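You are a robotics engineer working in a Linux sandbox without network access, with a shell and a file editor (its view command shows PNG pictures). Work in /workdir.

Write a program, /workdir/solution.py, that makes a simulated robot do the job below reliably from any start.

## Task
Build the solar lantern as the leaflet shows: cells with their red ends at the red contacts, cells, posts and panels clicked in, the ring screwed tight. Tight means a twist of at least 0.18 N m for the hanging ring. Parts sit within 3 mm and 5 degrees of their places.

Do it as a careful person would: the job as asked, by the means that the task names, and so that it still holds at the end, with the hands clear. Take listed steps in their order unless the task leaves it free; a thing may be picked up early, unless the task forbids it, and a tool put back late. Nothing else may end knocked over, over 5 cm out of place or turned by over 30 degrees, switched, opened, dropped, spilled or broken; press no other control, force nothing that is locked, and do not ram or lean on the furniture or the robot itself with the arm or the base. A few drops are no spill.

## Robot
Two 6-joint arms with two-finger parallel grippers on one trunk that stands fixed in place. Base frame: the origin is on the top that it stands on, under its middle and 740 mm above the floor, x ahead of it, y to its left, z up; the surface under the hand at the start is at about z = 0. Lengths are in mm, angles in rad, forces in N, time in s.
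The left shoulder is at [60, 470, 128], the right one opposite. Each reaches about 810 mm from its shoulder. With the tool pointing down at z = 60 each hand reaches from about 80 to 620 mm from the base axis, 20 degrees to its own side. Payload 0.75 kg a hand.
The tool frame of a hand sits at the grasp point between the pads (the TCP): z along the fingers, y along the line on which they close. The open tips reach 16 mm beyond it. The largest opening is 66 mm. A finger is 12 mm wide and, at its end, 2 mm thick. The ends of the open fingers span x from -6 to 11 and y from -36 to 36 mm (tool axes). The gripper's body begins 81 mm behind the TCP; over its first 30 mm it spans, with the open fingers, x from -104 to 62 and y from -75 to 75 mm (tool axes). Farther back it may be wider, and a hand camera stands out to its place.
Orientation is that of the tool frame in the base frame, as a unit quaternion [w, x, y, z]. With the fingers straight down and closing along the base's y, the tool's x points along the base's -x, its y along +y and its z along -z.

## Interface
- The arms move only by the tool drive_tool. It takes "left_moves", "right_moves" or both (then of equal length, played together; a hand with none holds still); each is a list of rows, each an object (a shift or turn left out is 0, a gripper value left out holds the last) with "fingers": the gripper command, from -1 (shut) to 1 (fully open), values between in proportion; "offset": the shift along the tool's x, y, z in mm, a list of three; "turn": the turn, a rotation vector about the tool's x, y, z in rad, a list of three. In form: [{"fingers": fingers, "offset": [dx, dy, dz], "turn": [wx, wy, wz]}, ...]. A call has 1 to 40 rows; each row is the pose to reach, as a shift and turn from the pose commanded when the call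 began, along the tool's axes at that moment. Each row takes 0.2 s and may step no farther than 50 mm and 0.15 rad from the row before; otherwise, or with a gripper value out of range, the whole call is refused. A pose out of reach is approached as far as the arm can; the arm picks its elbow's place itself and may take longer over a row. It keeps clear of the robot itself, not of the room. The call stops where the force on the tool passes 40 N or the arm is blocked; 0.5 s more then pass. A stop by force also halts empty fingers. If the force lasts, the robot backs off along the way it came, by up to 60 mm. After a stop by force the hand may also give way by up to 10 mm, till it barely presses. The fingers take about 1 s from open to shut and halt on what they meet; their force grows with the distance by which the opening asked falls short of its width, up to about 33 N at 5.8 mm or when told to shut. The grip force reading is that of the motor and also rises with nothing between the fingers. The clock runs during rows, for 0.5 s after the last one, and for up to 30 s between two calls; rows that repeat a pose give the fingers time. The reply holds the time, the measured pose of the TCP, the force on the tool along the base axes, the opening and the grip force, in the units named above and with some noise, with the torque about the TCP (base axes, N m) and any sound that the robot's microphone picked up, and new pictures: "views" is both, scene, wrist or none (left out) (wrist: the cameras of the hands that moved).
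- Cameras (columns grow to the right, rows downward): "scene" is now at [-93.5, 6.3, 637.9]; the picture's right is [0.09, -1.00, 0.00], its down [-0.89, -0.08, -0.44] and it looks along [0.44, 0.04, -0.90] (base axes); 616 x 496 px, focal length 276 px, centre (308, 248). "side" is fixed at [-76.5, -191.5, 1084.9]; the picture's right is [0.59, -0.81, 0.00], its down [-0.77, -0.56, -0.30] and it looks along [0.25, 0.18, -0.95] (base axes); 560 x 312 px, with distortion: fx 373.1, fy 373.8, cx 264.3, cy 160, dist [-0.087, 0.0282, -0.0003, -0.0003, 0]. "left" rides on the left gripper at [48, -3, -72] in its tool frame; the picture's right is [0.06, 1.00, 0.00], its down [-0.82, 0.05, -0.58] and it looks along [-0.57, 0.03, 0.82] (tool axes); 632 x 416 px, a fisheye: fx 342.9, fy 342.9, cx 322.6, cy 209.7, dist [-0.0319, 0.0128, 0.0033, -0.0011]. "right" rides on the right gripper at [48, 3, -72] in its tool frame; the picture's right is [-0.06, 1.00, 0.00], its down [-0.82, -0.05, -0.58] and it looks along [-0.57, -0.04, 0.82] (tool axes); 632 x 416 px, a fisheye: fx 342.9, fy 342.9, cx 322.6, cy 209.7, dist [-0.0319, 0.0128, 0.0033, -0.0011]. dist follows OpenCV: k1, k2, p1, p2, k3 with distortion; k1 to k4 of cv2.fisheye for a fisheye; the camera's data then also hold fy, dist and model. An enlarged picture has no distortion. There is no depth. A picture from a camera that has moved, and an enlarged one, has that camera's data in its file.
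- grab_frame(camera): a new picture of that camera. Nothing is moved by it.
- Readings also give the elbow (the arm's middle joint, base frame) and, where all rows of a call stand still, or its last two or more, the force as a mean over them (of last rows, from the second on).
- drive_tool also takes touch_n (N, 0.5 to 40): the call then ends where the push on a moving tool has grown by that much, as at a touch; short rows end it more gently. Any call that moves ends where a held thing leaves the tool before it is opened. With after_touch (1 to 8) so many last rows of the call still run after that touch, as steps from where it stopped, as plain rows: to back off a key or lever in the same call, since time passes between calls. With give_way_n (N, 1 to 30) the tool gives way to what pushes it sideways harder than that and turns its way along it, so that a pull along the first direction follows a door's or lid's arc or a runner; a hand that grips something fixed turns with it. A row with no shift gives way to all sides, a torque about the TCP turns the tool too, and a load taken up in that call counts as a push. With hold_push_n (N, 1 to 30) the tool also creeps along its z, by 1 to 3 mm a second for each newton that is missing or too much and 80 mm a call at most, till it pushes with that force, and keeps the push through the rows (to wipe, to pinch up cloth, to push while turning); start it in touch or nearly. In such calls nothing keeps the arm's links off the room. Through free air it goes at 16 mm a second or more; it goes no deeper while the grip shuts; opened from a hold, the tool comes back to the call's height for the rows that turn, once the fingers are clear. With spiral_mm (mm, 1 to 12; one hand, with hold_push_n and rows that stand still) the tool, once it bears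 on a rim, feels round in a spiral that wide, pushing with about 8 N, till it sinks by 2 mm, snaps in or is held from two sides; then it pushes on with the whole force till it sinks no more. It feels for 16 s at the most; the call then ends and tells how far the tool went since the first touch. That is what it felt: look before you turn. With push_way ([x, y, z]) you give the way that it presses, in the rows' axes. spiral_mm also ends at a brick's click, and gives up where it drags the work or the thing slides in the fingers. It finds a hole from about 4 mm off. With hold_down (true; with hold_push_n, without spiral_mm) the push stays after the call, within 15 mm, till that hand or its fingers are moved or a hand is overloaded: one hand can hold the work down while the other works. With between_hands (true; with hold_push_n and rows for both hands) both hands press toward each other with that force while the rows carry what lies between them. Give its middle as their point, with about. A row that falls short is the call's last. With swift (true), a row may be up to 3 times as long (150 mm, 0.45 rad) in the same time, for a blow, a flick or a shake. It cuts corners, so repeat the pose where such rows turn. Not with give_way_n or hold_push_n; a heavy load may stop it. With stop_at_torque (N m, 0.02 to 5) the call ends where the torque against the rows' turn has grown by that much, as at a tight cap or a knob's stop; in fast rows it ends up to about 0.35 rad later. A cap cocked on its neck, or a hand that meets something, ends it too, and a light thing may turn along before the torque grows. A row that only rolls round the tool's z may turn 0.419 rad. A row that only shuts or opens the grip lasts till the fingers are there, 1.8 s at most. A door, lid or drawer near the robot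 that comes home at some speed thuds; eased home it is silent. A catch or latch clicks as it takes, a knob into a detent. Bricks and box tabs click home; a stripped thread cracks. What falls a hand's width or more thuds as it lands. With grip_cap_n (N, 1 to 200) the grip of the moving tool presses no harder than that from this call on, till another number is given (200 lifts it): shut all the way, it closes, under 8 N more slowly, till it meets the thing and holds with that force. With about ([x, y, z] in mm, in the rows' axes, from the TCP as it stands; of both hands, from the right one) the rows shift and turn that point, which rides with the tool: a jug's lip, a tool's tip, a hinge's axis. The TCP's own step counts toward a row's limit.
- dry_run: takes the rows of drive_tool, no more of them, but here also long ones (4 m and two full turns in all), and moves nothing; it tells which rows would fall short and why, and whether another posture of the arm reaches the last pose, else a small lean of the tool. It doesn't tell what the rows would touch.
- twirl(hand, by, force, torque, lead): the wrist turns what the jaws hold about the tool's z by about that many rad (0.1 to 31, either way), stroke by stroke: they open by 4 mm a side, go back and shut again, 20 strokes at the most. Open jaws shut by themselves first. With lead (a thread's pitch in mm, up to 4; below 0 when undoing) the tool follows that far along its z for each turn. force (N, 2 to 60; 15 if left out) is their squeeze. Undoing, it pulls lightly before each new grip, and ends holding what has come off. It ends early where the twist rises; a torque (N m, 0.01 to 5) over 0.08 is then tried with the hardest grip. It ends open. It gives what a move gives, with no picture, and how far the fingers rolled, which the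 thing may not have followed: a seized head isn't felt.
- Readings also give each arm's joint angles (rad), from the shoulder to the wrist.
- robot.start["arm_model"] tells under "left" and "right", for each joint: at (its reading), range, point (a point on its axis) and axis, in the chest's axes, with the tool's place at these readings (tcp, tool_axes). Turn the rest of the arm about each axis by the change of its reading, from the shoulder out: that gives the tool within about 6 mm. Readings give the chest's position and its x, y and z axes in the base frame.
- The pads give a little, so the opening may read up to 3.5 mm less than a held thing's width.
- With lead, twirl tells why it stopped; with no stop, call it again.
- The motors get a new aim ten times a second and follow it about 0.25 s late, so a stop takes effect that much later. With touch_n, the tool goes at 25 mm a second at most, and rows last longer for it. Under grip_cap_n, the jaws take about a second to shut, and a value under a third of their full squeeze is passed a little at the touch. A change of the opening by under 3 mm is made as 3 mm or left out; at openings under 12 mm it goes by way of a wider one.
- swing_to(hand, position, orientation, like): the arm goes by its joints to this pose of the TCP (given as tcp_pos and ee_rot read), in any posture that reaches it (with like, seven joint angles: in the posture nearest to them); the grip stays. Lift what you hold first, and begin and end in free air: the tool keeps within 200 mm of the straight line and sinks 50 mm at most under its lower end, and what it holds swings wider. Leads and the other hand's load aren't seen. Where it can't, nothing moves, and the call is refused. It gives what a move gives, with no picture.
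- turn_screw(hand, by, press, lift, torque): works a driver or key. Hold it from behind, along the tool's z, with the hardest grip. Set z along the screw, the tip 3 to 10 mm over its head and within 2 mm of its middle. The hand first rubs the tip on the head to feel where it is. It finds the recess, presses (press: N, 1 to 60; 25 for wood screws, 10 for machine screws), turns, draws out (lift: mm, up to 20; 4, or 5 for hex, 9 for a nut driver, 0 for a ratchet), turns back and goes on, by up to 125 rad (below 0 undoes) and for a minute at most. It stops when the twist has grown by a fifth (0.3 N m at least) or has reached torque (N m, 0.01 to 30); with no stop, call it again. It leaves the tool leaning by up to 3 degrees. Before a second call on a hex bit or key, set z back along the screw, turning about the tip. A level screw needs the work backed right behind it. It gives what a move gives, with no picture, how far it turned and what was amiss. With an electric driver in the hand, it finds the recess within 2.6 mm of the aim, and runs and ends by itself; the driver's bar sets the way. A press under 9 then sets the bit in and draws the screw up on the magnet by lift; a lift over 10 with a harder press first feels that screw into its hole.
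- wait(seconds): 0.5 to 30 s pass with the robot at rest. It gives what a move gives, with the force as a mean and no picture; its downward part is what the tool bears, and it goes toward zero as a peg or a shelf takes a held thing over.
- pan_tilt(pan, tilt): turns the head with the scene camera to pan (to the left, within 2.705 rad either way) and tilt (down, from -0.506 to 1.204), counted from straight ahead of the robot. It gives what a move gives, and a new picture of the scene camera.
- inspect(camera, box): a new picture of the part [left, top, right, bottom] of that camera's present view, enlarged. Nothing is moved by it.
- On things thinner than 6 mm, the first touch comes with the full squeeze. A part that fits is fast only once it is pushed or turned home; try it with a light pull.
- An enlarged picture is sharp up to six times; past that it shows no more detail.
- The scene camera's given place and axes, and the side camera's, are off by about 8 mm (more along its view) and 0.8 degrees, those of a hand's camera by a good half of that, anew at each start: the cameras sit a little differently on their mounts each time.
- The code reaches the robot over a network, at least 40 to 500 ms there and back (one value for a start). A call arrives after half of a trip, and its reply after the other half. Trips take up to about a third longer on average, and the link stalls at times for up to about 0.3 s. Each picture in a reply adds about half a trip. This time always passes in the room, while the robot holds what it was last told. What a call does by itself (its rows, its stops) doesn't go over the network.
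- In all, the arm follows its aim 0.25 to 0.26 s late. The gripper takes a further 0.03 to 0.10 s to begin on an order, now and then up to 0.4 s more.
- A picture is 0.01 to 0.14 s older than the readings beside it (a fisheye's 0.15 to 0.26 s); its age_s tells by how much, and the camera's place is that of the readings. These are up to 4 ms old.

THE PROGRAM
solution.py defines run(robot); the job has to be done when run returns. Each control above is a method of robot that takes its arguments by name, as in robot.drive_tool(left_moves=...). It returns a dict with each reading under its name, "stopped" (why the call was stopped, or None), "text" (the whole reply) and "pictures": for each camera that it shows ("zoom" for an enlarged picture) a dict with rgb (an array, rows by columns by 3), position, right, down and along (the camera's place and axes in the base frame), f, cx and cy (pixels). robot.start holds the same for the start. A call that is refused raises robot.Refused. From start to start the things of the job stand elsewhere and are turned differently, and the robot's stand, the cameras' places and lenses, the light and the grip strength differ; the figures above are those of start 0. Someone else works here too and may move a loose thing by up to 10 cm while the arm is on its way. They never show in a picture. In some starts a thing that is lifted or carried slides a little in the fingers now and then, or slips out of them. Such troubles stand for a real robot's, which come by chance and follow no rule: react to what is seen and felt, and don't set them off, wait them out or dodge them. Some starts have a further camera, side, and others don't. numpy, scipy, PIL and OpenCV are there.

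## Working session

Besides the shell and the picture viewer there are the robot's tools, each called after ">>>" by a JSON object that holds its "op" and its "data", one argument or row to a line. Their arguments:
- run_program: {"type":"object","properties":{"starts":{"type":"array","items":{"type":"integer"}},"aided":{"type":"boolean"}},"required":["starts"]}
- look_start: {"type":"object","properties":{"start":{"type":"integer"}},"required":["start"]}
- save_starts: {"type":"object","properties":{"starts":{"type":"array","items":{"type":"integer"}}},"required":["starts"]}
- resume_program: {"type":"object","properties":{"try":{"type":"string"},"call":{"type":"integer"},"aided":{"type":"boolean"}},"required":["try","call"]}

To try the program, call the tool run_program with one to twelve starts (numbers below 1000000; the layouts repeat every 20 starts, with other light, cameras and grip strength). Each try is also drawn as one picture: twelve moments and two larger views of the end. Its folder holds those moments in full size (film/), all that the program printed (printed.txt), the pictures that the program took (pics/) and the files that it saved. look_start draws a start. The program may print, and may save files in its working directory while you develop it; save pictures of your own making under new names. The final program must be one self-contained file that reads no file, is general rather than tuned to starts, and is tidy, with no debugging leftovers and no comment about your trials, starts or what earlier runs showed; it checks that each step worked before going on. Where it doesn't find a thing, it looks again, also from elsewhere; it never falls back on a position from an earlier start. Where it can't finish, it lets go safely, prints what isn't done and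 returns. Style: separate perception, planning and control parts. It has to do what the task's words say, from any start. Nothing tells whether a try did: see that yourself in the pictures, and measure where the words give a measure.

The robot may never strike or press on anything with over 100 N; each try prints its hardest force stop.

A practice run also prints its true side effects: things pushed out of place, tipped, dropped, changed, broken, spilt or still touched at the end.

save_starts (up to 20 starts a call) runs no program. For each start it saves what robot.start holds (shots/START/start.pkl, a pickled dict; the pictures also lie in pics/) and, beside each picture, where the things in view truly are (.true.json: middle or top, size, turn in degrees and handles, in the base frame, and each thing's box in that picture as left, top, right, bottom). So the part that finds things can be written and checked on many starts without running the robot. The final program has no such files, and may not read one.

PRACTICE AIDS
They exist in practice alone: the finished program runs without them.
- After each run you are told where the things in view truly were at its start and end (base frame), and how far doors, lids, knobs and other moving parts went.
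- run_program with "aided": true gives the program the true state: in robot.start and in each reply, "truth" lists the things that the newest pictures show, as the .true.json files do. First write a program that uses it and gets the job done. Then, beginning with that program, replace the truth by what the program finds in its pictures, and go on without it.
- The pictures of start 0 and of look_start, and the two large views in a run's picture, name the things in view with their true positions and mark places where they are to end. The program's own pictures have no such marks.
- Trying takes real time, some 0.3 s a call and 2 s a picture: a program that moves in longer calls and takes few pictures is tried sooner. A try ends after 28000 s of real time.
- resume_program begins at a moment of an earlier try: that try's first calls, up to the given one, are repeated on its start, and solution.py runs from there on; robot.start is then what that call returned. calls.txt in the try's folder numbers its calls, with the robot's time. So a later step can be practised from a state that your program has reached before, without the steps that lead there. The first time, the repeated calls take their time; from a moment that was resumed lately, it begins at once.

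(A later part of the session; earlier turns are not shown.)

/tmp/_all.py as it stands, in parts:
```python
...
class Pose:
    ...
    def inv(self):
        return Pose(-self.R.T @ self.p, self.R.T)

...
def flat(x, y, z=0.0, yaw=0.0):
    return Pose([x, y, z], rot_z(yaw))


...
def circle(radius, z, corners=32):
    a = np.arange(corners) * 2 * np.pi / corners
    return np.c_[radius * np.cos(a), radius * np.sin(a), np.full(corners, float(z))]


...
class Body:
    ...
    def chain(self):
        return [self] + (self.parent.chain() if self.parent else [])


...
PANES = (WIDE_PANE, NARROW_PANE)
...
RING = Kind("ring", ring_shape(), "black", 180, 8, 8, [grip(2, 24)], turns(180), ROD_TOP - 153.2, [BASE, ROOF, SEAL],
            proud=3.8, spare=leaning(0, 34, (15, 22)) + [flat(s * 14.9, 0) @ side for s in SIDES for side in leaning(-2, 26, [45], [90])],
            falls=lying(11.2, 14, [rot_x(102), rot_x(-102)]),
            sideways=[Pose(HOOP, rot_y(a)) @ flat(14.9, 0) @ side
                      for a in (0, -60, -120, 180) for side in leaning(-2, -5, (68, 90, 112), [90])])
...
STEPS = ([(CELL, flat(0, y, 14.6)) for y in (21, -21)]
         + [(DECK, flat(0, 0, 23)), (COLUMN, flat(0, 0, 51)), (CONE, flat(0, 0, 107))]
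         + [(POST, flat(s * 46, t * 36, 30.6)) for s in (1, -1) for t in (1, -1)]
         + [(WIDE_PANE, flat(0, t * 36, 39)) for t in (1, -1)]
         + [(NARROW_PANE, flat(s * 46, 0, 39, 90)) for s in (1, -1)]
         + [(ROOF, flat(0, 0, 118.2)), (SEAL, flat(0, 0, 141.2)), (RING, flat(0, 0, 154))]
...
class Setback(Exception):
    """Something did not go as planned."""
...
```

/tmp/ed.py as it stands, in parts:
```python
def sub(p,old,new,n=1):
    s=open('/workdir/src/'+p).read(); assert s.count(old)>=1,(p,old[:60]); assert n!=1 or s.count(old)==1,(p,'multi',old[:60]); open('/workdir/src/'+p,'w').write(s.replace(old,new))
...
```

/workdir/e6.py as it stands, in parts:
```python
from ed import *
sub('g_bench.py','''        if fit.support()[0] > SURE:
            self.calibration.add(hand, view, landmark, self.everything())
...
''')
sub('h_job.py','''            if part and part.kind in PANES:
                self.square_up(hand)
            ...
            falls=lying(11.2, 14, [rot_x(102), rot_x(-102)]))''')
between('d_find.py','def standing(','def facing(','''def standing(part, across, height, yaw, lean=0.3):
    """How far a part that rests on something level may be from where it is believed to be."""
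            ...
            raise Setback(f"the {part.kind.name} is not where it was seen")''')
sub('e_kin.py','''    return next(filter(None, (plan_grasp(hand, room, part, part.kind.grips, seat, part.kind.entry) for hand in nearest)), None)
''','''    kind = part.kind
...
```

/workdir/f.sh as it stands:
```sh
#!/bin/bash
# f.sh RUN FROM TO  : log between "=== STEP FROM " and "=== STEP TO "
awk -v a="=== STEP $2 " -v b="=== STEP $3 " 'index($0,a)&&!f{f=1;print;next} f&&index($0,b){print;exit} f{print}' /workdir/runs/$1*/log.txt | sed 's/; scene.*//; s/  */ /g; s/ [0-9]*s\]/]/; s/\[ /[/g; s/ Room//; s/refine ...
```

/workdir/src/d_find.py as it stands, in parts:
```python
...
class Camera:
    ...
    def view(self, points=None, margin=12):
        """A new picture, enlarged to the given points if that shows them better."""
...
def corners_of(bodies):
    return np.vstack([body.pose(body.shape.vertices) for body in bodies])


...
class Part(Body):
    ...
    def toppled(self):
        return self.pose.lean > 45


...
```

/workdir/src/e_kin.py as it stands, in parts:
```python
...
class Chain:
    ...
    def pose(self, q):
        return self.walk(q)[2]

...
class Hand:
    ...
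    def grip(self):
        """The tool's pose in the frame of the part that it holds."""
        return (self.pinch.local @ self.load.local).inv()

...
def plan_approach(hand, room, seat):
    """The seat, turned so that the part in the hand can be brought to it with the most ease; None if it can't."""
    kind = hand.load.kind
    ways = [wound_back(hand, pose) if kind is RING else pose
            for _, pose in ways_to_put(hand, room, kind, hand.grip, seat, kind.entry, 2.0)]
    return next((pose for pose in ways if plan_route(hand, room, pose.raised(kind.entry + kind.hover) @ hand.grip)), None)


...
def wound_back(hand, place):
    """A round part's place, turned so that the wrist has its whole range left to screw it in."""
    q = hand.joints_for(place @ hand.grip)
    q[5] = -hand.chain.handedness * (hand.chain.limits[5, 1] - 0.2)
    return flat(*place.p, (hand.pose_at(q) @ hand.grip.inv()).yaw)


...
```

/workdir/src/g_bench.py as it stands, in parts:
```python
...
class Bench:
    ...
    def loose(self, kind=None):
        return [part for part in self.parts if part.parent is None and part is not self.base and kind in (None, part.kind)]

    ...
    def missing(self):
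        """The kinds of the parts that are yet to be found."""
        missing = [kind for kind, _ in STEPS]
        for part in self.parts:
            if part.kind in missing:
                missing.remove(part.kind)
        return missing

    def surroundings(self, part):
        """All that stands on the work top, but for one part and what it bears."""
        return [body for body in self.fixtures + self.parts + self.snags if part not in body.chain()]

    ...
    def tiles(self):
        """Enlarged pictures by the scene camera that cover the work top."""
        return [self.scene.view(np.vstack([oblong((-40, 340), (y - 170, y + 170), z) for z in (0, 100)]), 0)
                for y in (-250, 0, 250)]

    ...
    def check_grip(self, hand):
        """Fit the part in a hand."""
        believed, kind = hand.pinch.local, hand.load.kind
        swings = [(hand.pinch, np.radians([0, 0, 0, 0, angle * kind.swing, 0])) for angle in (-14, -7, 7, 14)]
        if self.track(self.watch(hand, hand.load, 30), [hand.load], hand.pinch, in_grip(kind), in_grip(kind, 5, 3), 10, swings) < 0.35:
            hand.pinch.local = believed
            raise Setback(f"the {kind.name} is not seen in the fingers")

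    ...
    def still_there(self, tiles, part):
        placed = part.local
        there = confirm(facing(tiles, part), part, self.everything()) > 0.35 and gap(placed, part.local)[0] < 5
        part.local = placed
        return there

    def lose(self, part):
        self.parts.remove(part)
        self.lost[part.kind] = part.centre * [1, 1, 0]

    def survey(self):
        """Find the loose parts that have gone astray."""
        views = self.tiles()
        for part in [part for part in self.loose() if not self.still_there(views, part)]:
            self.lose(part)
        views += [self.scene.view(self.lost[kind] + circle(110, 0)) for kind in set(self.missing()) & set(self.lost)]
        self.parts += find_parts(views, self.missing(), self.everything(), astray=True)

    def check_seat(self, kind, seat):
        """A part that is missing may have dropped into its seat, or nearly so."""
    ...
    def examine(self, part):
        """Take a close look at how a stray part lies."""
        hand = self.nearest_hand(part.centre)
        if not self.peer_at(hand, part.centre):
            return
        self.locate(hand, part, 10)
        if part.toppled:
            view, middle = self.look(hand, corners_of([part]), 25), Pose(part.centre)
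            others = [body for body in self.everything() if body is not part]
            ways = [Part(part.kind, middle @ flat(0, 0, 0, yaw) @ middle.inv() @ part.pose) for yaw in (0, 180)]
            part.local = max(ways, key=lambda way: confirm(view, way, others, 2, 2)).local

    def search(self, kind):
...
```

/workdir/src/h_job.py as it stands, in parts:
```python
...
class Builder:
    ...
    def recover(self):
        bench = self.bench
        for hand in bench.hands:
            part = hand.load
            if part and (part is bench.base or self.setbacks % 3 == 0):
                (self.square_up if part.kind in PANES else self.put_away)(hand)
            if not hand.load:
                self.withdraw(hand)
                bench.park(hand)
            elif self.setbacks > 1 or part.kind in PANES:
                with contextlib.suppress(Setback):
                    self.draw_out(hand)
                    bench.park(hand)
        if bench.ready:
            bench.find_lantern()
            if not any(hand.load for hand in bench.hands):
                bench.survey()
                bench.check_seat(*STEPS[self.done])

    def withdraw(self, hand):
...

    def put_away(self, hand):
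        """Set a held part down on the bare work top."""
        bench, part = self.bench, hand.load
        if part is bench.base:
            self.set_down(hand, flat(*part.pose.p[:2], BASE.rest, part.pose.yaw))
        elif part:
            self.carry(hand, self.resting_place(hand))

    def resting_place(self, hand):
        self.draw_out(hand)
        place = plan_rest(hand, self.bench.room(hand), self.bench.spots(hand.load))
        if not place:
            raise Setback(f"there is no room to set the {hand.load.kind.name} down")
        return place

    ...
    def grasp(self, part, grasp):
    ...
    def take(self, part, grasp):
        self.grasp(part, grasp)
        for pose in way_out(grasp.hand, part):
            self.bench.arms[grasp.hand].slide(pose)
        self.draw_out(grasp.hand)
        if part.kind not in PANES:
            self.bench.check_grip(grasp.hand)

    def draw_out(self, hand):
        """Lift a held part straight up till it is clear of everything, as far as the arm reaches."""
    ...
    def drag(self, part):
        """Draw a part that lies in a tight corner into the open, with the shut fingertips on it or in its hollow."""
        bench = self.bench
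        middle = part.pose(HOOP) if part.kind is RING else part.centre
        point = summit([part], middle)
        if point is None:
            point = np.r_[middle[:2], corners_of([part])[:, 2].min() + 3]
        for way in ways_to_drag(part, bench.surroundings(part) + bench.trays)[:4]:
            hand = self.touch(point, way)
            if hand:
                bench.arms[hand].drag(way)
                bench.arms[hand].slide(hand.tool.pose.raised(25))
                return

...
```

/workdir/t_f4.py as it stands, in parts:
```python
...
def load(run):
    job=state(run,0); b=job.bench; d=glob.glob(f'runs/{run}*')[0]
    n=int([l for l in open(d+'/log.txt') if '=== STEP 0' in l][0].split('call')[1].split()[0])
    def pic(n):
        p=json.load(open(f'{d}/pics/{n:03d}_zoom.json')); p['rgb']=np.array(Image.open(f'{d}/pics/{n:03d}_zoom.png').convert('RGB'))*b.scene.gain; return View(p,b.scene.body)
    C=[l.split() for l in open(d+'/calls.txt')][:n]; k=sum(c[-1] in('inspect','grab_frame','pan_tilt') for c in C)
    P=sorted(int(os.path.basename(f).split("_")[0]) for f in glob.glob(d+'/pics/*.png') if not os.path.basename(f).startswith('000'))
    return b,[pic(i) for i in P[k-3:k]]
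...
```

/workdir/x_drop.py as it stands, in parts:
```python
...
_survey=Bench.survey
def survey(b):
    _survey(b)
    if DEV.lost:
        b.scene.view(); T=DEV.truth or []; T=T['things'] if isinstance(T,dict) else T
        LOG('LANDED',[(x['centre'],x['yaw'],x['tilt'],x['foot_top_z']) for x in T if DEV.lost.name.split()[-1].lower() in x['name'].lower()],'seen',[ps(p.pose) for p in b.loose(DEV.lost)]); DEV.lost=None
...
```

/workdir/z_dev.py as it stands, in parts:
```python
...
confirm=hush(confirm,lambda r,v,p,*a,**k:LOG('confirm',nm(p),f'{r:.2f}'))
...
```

```bash
cd /workdir && cat > /tmp/p.py <<'E'
from ed import *
sub('g_bench.py','''            ways = [Part(part.kind, middle @ flat(0, 0, 0, yaw) @ middle.inv() @ part.pose) for yaw in (0, 180)]
            part.local = max(ways, key=lambda way: confirm(view, way, others, 2, 2)).local
''','''            same, reversed_ = (Part(part.kind, middle @ flat(0, 0, 0, yaw) @ middle.inv() @ part.pose) for yaw in (0, 180))
            if confirm(view, reversed_, others, 2, 2) > confirm(view, same, others, 2, 2):
                part.local = reversed_.local
'''.replace('reversed_','turned'))
sub('g_bench.py','''        """All that stands on the work top, but for one part and what it bears."""
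        return [body for body in self.fixtures + self.parts + self.snags if part not in body.chain()]''',
'''        """All that stands on the work top, but for one part and what it bears. The trays are in the way only of low grips."""
        return [body for body in self.fixtures + self.parts + self.snags + self.trays * part.toppled if part not in body.chain()]''')
sub('d_find.py','''        return self.pose.lean > 45''','''        return bool(self.pose.lean > 45)''')
sub('g_bench.py','''    def survey(self):
        """Find the loose parts that have gone astray."""
        views = self.tiles()
        for part in [part for part in self.loose() if not self.still_there(views, part)]:
            self.lose(part)
''','''    def survey(self, kind, seat):
        """Find the loose parts that have gone astray, looking first in the seat that is to be filled next."""
        views = self.tiles()
        for part in [part for part in self.loose() if not self.still_there(views, part)]:
            self.lose(part)
        self.check_seat(kind, seat)
''')
sub('g_bench.py','''for kind in set(self.missing()) & set(self.lost)]''','''for lost in set(self.missing()) & set(self.lost)]''')
sub('g_bench.py','''self.scene.view(self.lost[kind] + circle(110, 0))''','''self.scene.view(self.lost[lost] + circle(110, 0))''')
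sub('h_job.py','''                bench.survey()
                bench.check_seat(*STEPS[self.done])
''','''                bench.survey(*STEPS[self.done])
''')
sub('h_job.py','''                (self.square_up if part.kind in PANES else self.put_away)(hand)
''','''                self.give_up_grip(hand)
''')
sub('h_job.py','''    def put_away(self, hand):''','''    def give_up_grip(self, hand):
        """A pane would topple if it were let go, so it is gripped anew in the hand; any other part is set down."""
        (self.square_up if hand.load.kind in PANES else self.put_away)(hand)

    def put_away(self, hand):''')
sub('h_job.py','''        if not place:
            raise Setback(f"the {kind.name} can't be fitted as it is held")''','''        if not place:
            self.give_up_grip(hand)
            raise Setback(f"the {kind.name} can't be fitted as it was held")''')
sub('h_job.py','''        if part.kind not in PANES:
            self.bench.check_grip(grasp.hand)
''','''        if part.kind not in PANES:
            with contextlib.suppress(Setback):
                self.bench.check_grip(grasp.hand)
''')
sub('h_job.py','''np.r_[middle[:2], corners_of([part])[:, 2].min() + 3]''','''np.r_[middle[:2], max(corners_of([part])[:, 2].min(), 0) + 3]''')
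sub('e_kin.py','''    kind = hand.load.kind
    ways = [wound_back(''','''    kind = hand.load.kind
    if kind is RING and hand.grip.lean < 170:
        return None     # it has to turn with the wrist
    ways = [wound_back(''')
E
python3 /tmp/p.py && sed -i 's/^def survey(b):/def survey(b,*a):/; s/    _survey(b)$/    _survey(b,*a)/' x_drop.py && python3 build.py z_dev.py x_job.py x_drop.py && W=170 ./f.sh 055_start130 15r1 99 | grep "heard\|===\|> push\|clicks\|TRUE" | cut -c1-150 | head -60; grep -h "heard" runs/055_start130/log.txt | cut -c1-100 | tail -32 | grep -v "thud"
```

```text
2883 lines
[1046] === STEP 15r1 call 1046
[1054] === STEP 15 call 1054 real 2021 setbacks 1
[1249] clicks 5
[1249] TRUE base (210.0,22.0,0.0 y-57.0 l0.0) 
[1249] === STEP 16 call 1249 real 2495 setbacks 0
[1286] > push solar panel
[1297] CALL drive_tool None ['heard: snap']
[1299] clicks 6
[1299] TRUE base (210.0,22.0,0.0 y-57.0 l0.0) 
[1299] === STEP 17 call 1299 real 2559 setbacks 0
[1334] > push solar panel
[1345] CALL drive_tool None ['heard: snap']
[1347] clicks 7
[1347] TRUE base (210.0,22.0,0.0 y-57.0 l0.0) 
[1351] TRUE base (210.0,22.0,0.0 y-57.0 l0.0) lantern base [0. 0.] z0.0 y0 t0; lantern deck [-0. 1.] z24.0 y-180 t0; led column [-0. 1.] z52.0 y-135 t
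[146 315s]     CALL drive_tool None ['heard: snap']
[180 392s]     CALL drive_tool None ['heard: snap']
[353 683s]     CALL drive_tool None ['heard: snap']
[393 748s]     CALL drive_tool None ['heard: snap']
[461 864s]     CALL drive_tool None ['heard: snap']
[588 1107s]     CALL drive_tool None ['heard: snap']
[668 1249s]    CALL wait None ['heard: pop']
[680 1269s]      CALL drive_tool None ['heard: pop']
[681 1271s]      CALL drive_tool None ['heard: snap']
[730 1364s]      CALL drive_tool None ['heard: pop']
[731 1366s]     CALL drive_tool None ['heard: snap']
[741 1384s]      CALL drive_tool None ['heard: pop']
[742 1387s]     CALL drive_tool None ['heard: snap']
[749 1401s]      CALL drive_tool None ['heard: pop']
[750 1403s]      CALL drive_tool None ['heard: snap']
[832 1547s]     CALL drive_tool None ['heard: pop']
[833 1549s]     CALL drive_tool None ['heard: snap']
[835 1553s]     CALL drive_tool None ['heard: pop']
[850 1578s]      CALL drive_tool None ['heard: snap']
[1297 2439s]      CALL drive_tool None ['heard: snap']
[1345 2526s]      CALL drive_tool None ['heard: snap']
```

```bash
cd /workdir && cat runs/055_start130/printed.txt; W=170 ./f.sh 055_start130 9 11 | grep -v "> [^ps]\|finger\|confirm\|! \(in\|size\|enter\|take\|fetch\)\|track\|> s[hi]" | sed -n 14,130p
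```

```text
Step 8: the post slipped out of the fingers.
Step 9: the post slipped out of the fingers.
Step 14: the roof slipped out of the fingers.
Step 14: the roof slipped out of the fingers.
Step 15: the seal slipped out of the fingers.
Step 16: the ring slipped out of the fingers.
done 18 unheard 1
[614] R [211, 212] deck 0.77/245, post 0.96/150, post 0.92/187, post 0.86/201, post 0.89/96, wide pane 0.61/81 ; base 1.2 -0.7 -0.2 |0.3 0.0 -0.2
[615] R [213] wide pane 0.57/120 
[615] < in_scene 0.57 
[616] < slide (229.6,53.8,224.2 y126.2 l172.8) miss [-0.5 -0.1 -0.08][0.08 0.04 -0.22] F[4.6 -10.7 2.4] w1.8 load(-0.4,36.0,134.9 y179.8 l1.3)
[617] < dip (230.4,51.8,213.4 y126.2 l174.1) 7 miss [1.04 -1.49 8.01]  F[-0.3 3.8 0.5] w1.8 load(1.8,36.4,132.0 y-179.9 l1.4)
[620] R [214, 215] deck 0.79/265, post 0.95/146, post 0.90/172, post 0.90/208, post 0.90/106, wide pane 0.64/85 ; base -0.5 -0.1 -0.5 |0.3 0.0 -0.0
[621] < dip (230.0,52.1,213.1 y126.1 l174.1) 3.50 miss [0.46 0.37 2.83]  F[-2.7 4.3 -0.7] w1.8 load(-0.1,37.0,126.8 y179.9 l0.3)
[622] < dip (230.0,52.1,213.1 y126.1 l174.1) -4.50 miss [0.06 -0.78 -4.25]  F[-1.4 3.2 1.1] w1.8 load(0.6,36.0,119.8 y-179.7 l0.4)
[622] < enter True 
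[623] < slide (230.0,52.1,201.1 y126.1 l174.1) miss [-0.29 -0.21 0.42][-0.04 -0.1 -0.14] F[4. -9.7 3.3] w1.8 load(0.1,36.1,112.4 y179.9 l0.1)
[624] < slide (230.0,52.1,178.1 y126.1 l174.1) miss [0.04 -0.13 -1.72][0.23 0.13 -0.06] F[1.6 -2.3 2.7] w1.8 load(-0.3,36.2,87.2 y179.9 l0.3)
[625] < slide (230.0,52.1,138.1 y126.1 l174.1) miss [0.35 0.27 -0.24][0.04 -0.08 0.21] F[0.1 -1.4 3.9] w1.8 load(-0.0,36.7,48.8 y-179.8 l0.1)
[626] < slide (230.0,52.1,132.1 y126.1 l174.1) miss [0.26 -0.74 -0.1 ][0.17 0.07 -0.07] F[0.3 -0.5 2.8] w1.8 load(0.5,35.9,42.9 y179.9 l0.2)
[627] < relax F[-2. 6.5 -3. ] w1.8 load(-0.2,36.0,42.8 y179.9 l0.3)
[630] R [216, 217] deck 0.79/352, post 0.92/134, post 0.96/12, post 0.85/510, post 0.84/161, wide pane 0.58/28 ; base 0.6 -0.2 0.3 |0.3 0.1 0.3
[630] < lower True 
[630] < insert (0.0,36.0,39.0 y180.0 l0.0) 
[632] < slide (227.6,53.6,172.4 y126.1 l174.1) miss [-0.38 -0.6 1.72][-0.3 -0.13 -0.03] F[0.2 1. -4.5] w10.8
[633] > secure wide pane
[633] clicks 6
[633] TRUE base (212.0,23.0,0.0 y-53.0 l0.0) wide frosted pane [-0. 38.] z40.0 y-1 t0
[633] === STEP 10 call 633 real 1260 setbacks 0
[634] < travel (281.1,350.9,137.9 y89.6 l176.8) miss [-0.74 0.57 0.13][0.19 0.08 0.02] F[1.3 -3.4 -0.2] w27.7
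[638] < locate 5.57 
[640] < slide (277.8,346.9,113.6 y89.8 l176.4) miss [-0.78 -0.4 -0.23][-0.1 -0.14 0.18] F[1.1 0. 3.3] w15.4
[641] < slide (277.1,345.9,93.6 y89.8 l176.4) miss [-0.98 -0.28 -0.1 ][0.13 0.04 0.04] F[1.3 0.8 3.3] w15.4
[643] < slide (275.5,344.8,118.1 y89.6 l176.2) miss [-0.43 -0.3 -0.35][-0.14 -0.01 -0.04] F[-0.2 -1.3 -4.4] w1.8
[643] < fetch left 
[647] < travel (173.0,8.0,225.0 y126.5 l176.5) miss [0.15 -0.35 -0.2 ][0.05 -0.2 0.15] F[3.3 -12.6 3.6] w1.8 load(0.3,-35.3,138.8 y-179.9 l0.2)
[650] R [222] wide pane 0.78/222 ; pinch 0.0 0.2 0.0 |0.1 0.0 0.1
[650] ends -0.2 -0.0 0.0 |-0.0 0.7 0.0
[650] R [223] wide pane 0.78/224 ; pinch 0.0 -0.0 -0.0 |0.0 -0.0 -0.0
[651] < travel (172.6,8.2,225.0 y126.6 l175.8) miss [0.14 -0.22 -0.37][0.09 0.19 -0.02] F[3.2 -13.3 5. ] w1.8 load(-0.2,-35.7,138.6 y180.0 l0.2)
[654] R [224, 225] deck 0.84/352, post 0.92/180, post 0.94/106, post 0.82/143, post 0.86/285, wide pane 0.65/77 ; base 0.3 -0.1 -0.2 |0.2 0.0 0.1
[655] R [226] wide pane 0.65/98 
[655] < in_scene 0.65 
[656] < slide (172.4,10.0,220.4 y126.7 l174.6) miss [0.3 0.82 -0.08][0.13 -0.17 -0.05] F[3.7 -10.4 3. ] w1.8 load(-0.6,-34.6,134.9 y180.0 l1.2)
[657] < dip (172.8,8.1,209.6 y126.6 l175.8) 7 miss [-0.08 0.85 5.33]  F[-0.6 3.5 -0.6] w1.8 load(-0.8,-35.2,129.3 y-180.0 l0.7)
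[660] R [227, 228] deck 0.82/340, post 0.91/150, post 0.91/103, post 0.80/136, post 0.82/287, wide pane 0.57/60 ; base -0.1 0.2 -0.1 |0.2 0.0 -0.0
[661] < dip (172.8,8.2,209.7 y126.6 l175.8) 3.50 miss [-0.55 -0.38 3.73]  F[0.2 3.3 0.7] w1.8 load(-0.1,-36.3,127.7 y180.0 l0.8)
[662] < dip (172.8,8.2,209.7 y126.6 l175.8) -4.50 miss [-0.48 0.52 -5.23]  F[-1.3 5.3 -1. ] w1.8 load(-0.7,-35.7,118.8 y-180.0 l0.4)
[662] < enter True 
[663] < slide (172.8,8.2,197.7 y126.6 l175.8) miss [-0.21 -0.59 0.47][0.09 0.06 -0.04] F[3.4 -11.7 2.1] w1.8 load(0.1,-36.2,112.5 y180.0 l0.1)
[664] < slide (172.8,8.2,174.7 y126.6 l175.8) miss [-0.18 -0.3 0.87][0.05 0.08 -0.16] F[1.9 -11.9 2.6] w1.8 load(-0.0,-36.2,89.9 y179.8 l0.1)
[665] < slide (172.8,8.2,134.7 y126.6 l175.8) miss [0.09 -0.23 -1.39][0.2 0.15 0.04] F[1.2 -1.4 2.7] w1.8 load(-0.1,-36.0,47.6 y-180.0 l0.2)
[666] < slide (172.8,8.2,128.7 y126.6 l175.8) miss [0.31 -0.33 1.18][0.03 0.01 -0.03] F[1.1 -5.5 2.1] w1.8 load(0.4,-35.9,44.2 y180.0 l0.0)
[667] < relax F[-0.2 1.7 -3.2] w1.8 load(-0.4,-35.4,44.3 y180.0 l0.2)
[668] CALL wait None ['heard: pop']
[670] R [229, 230] deck 0.87/495, post 0.00/0, post 0.00/0, post 0.76/118, post 0.37/207, wide pane 0.33/22 ; base 0.1 0.1 0.6 |0.2 -0.2 -0.1
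[670] < lower True 
[670] < insert (0.0,-36.0,39.0 y180.0 l0.0) 
[672] < slide (171.3,10.8,170.9 y126.6 l176.0) miss [0.37 0.4 1.96][-0.03 0.01 -0.08] F[1.1 -0.8 -4.5] w10.8
[673] > secure wide pane
[673] > push post
[675] < travel (205.1,-35.7,161.3 y106.0 l180.0) miss [-0.21 -0.58 -0.51][-0.05 0.16 -0.12] F[-4.8 14.7 -4.6] w0.0
[676] < slide (205.1,-35.7,146.3 y106.0 l180.0) miss [1.08 -0.38 2.94][-0.19 -0.19 0.27] F[4.9 -14.9 3.6] w0.0
[677] < slide (205.1,-35.7,146.3 y106.0 l180.0) miss [-0.3 0.51 -4.3 ][0.27 -0.16 0. ] F[3.9 -13.4 3.7] w0.0
[678] < slide (205.1,-35.7,146.3 y106.0 l180.0) miss [0.29 -0.28 2.75][-0.13 -0.14 -0.14] F[-3.2 7.5 -3.6] w0.0
[679] < slide (205.1,-35.7,139.3 y106.0 l180.0) miss [-0.31 -0.8 0.95][-0.23 0.12 -0.12] F[2.7 -12.1 5.4] w0.0
[679] < touch left 
[679] > press_home left 22
[680] CALL drive_tool None ['heard: pop']
[680] < press int64 9.01 F[-1.4 5.5 7. ] w0.0
[681] CALL drive_tool None ['heard: snap']
[681] < press int64 17.71 F[1.6 -7.2 16.1] w0.0
[682] < relax F[-1.9 6.5 -2.4] w0.0
[683] < slide (204.5,-36.0,165.3 y105.9 l179.7) miss [0.11 -0.48 -1.8 ][-0. -0.11 -0.05] F[-2.2 8.8 -2.8] w0.0
[683] > push post
[685] < travel (150.3,38.3,160.9 y101.8 l180.0) miss [0.75 0.07 0.62][-0.3 0.08 0.39] F[3.7 -9.5 1.4] w0.0
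[686] < slide (150.3,38.3,145.9 y101.8 l180.0) miss [0.86 0.15 -0.53][0. 0.14 0.18] F[0.5 -1.8 4.2] w0.0
[687] < slide (150.3,38.3,138.9 y101.8 l180.0) miss [0.67 -0.45 1.35][-0.17 0.12 0.15] F[2.6 -4.1 8.7] w0.0
[687] < touch left 
[687] > press_home left 22
[688] < press int64 8.42 F[0.4 3.8 7.5] w0.0
[689] < press int64 12.89 F[-0.3 4.7 12. ] w0.0
[690] < press int64 15.48 F[-1.4 2.6 15.2] w0.0
[691] < press int64 18.43 F[-2.1 6. 17.3] w0.0
[692] < press int64 22.51 F[0.3 2.2 22.4] w0.0
[693] < relax F[-1.3 -0.2 -0.7] w0.0
[694] < slide (150.5,38.2,165.3 y102.0 l179.6) miss [-0.42 0.03 0.02][0.22 0.12 -0.04] F[0.8 0. -4.1] w0.0
[694] > push post
[696] < travel (263.3,7.2,161.6 y113.7 l180.0) miss [1.8 0.74 1.05][0.17 0.02 0.07] F[5.8 -14.3 2.9] w0.0
[697] < slide (263.3,7.2,146.6 y113.7 l180.0) miss [-1.85 -0.96 0.93][-0.19 0.25 -0.24] F[6.3 -13.4 2.3] w0.0
[698] < slide (263.3,7.2,146.6 y113.7 l180.0) miss [-0.65 -0.15 -1.08][-0.04 -0.07 -0.11] F[3. -8.6 1.7] w0.0
[699] < slide (263.3,7.2,139.6 y113.7 l180.0) miss [0.43 -0.27 0.94][0.01 0.04 0.03] F[2.3 -6. 8.2] w0.0
[699] < touch left 
[699] > press_home left 22
[700] < press int64 8.82 F[-0.8 2.2 8.5] w0.0
[701] < press int64 11.84 F[-1.8 4.5 10.8] w0.0
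[702] < press int64 15.69 F[-2.1 5.6 14.5] w0.0
[703] < press int64 17.54 F[-2.7 5.3 16.5] w0.0
[704] < press int64 25.01 F[0.8 -0.3 25. ] w0.0
[705] < relax F[-2.5 6.9 -3.4] w0.0
[706] < slide (263.4,7.8,165.6 y113.7 l179.6) miss [-0.71 -0.28 -0.9 ][-0.1 0.15 -0.04] F[-5.2 12.5 -3.9] w0.0
[706] > push post
[708] < travel (208.5,81.2,161.2 y110.9 l180.0) miss [1. -0.37 0.41][0.01 0.05 0.35] F[2.9 -9.4 0.5] w0.0
[709] < slide (208.5,81.2,146.2 y110.9 l180.0) miss [0.22 0.31 -1.25][0.17 0.24 -0.15] F[1.3 -2.4 3.3] w0.0
[710] < slide (208.5,81.2,146.2 y110.9 l180.0) miss [-0.64 -0.47 -0.11][-0.09 -0.07 -0.26] F[2.3 -3. -2.9] w0.0
[711] < slide (208.5,81.2,139.2 y110.9 l180.0) miss [0.54 0.51 1.1 ][-0.12 0.01 0. ] F[-1.7 -1.7 7.3] w0.0
[711] < touch left 
[711] > press_home left 22
[712] < press int64 7.65 F[-1.8 3.6 6.5] w0.0
[713] < press int64 11.72 F[-2.6 4.5 10.5] w0.0
[714] < press int64 15.71 F[-0.2 -0.6 15.7] w0.0
[715] < press int64 21.59 F[-1.2 1.6 21.5] w0.0
[716] < press int64 21.98 F[-1.5 3.8 21.6] w0.0
[717] < relax F[2. -5.3 1.3] w0.0
[718] < slide (209.0,81.5,165.2 y111.0 l179.6) miss [0.17 -1.07 0.86][-0.17 -0.05 -0.04] F[0.3 0.1 -3.7] w0.0
[718] > push post
[720] < travel (205.1,-35.7,161.3 y106.0 l180.0) miss [-0.4 -0.28 1.28][0.01 0.04 -0.06] F[4.7 -12. 3.1] w0.0
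[721] < slide (205.1,-35.7,146.3 y106.0 l180.0) miss [-0.51 0.72 1.17][-0.01 0.03 -0.04] F[4.7 -16.2 2.5] w0.0
[722] < slide (205.1,-35.7,146.3 y106.0 l180.0) miss [-0. -1.08 0.61][-0.51 -0.08 -0.03] F[-2.5 11.1 -1.6] w0.0
[723] < slide (205.1,-35.7,146.3 y106.0 l180.0) miss [0.5 -0.79 0.16][-0.11 -0.14 -0.02] F[-1.7 6.2 -0.8] w0.0
[724] < slide (205.1,-35.7,139.3 y106.0 l180.0) miss [0.09 0.61 1.58][0.1 -0.12 -0.04] F[5.1 -15. 2.4] w0.0
[724] < touch left 
[724] > press_home left 22
[725] < press int64 9.11 F[-1.3 7.5 5. ] w0.0
```

```bash
cd /workdir && ls && cat x_drop.py && df -h . | tail -1 && wc -l src/*.py
```

```text
base0.py
build.py
dev.py
ds
e1.py
e2.py
e3.py
e4.py
e5.py
e6.py
ed.py
f.sh
jl.py
lg.sh
log.txt
mont.py
o
off.py
old
ov.py
p0.txt
p1.txt
pic.py
pics
runs
shots
solution.py
src
src_bak_036
src_bak_037
src_bak_038
src_bak_039
src_bak_042
src_bak_044
src_bak_045
src_bak_049
src_bak_054
start0
stats.py
t_60.py
t_a.py
t_body.py
t_c.py
t_cal.py
t_col.py
t_col2.py
t_col3.py
t_cone.py
t_cone2.py
t_cone3.py
t_cs.py
t_dim.py
t_esc.py
t_f2.py
t_f3.py
t_f4.py
t_face.py
t_face2.py
t_find.py
t_finger.py
t_grip.py
t_j.py
t_l.py
t_leaf.py
t_ly.py
t_m.py
t_mod.py
t_n.py
t_pl2.py
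t_pl3.py
t_pl4.py
t_plan.py
t_route.py
t_se.py
t_sl.py
t_st.py
t_tip.py
t_tr.py
t_tw.py
t_why.py
v
x_body.py
x_cal.py
x_drop.py
x_job.py
x_pd.py
x_t.py
x_tiles.py
z_dev.py
import random
DROPS=tuple(random.sample([0,1,2,3,4,5,6,7,8],2)+random.sample([13,14,16,17],1)+[15]); ROWS=(4,17); DEV.armed=False; DEV.dropped=set(); DEV.lost=None
_insert=Builder.insert
def insert(job,hand,seat):
    DEV.armed=job.done in DROPS and job.done not in DEV.dropped and not job.setbacks; DEV.step=job.done
    try: return _insert(job,hand,seat)
    finally: DEV.armed=False
Builder.insert=insert
_call2=Link.call
def call2(self,name,**k):
    side=next((s for s in ('left','right') if s+'_moves' in k),None)
    if DEV.armed and name=='drive_tool' and len(k[side+'_moves'])>16:
        DEV.armed=False; DEV.dropped.add(DEV.step); hand=next(h for h in self.hands if h.side==side)
        n=random.randint(*ROWS); rows=[dict(r) for r in k[side+'_moves'][:n+1]]
        rows[n-2]['fingers']=min(1,2*(hand.width+7)/WIDEST-1)
        _call2(self,name,**{side+'_moves':rows}); LOG('DROP',hand.load.kind.name,'row',n,ps(hand.load.pose)); DEV.lost=hand.load.kind
        r=_call2(self,name,**{side+'_moves':[{'fingers':-1}]})
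        return dict(r,stopped='the held thing left the tool')
    return _call2(self,name,**k)
Link.call=call2
_survey=Bench.survey
def survey(b,*a):
    _survey(b,*a)
    if DEV.lost:
        b.scene.view(); T=DEV.truth or []; T=T['things'] if isinstance(T,dict) else T
        LOG('LANDED',[(x['centre'],x['yaw'],x['tilt'],x['foot_top_z']) for x in T if DEV.lost.name.split()[-1].lower() in x['name'].lower()],'seen',[ps(p.pose) for p in b.loose(DEV.lost)]); DEV.lost=None
Bench.survey=survey
/dev/vda        252G   23G   59G  29% /
   223 src/a_geom.py
   242 src/b_kit.py
   383 src/c_track.py
   270 src/d_find.py
   510 src/e_kin.py
   235 src/f_arm.py
   349 src/g_bench.py
   459 src/h_job.py
  2671 total
```

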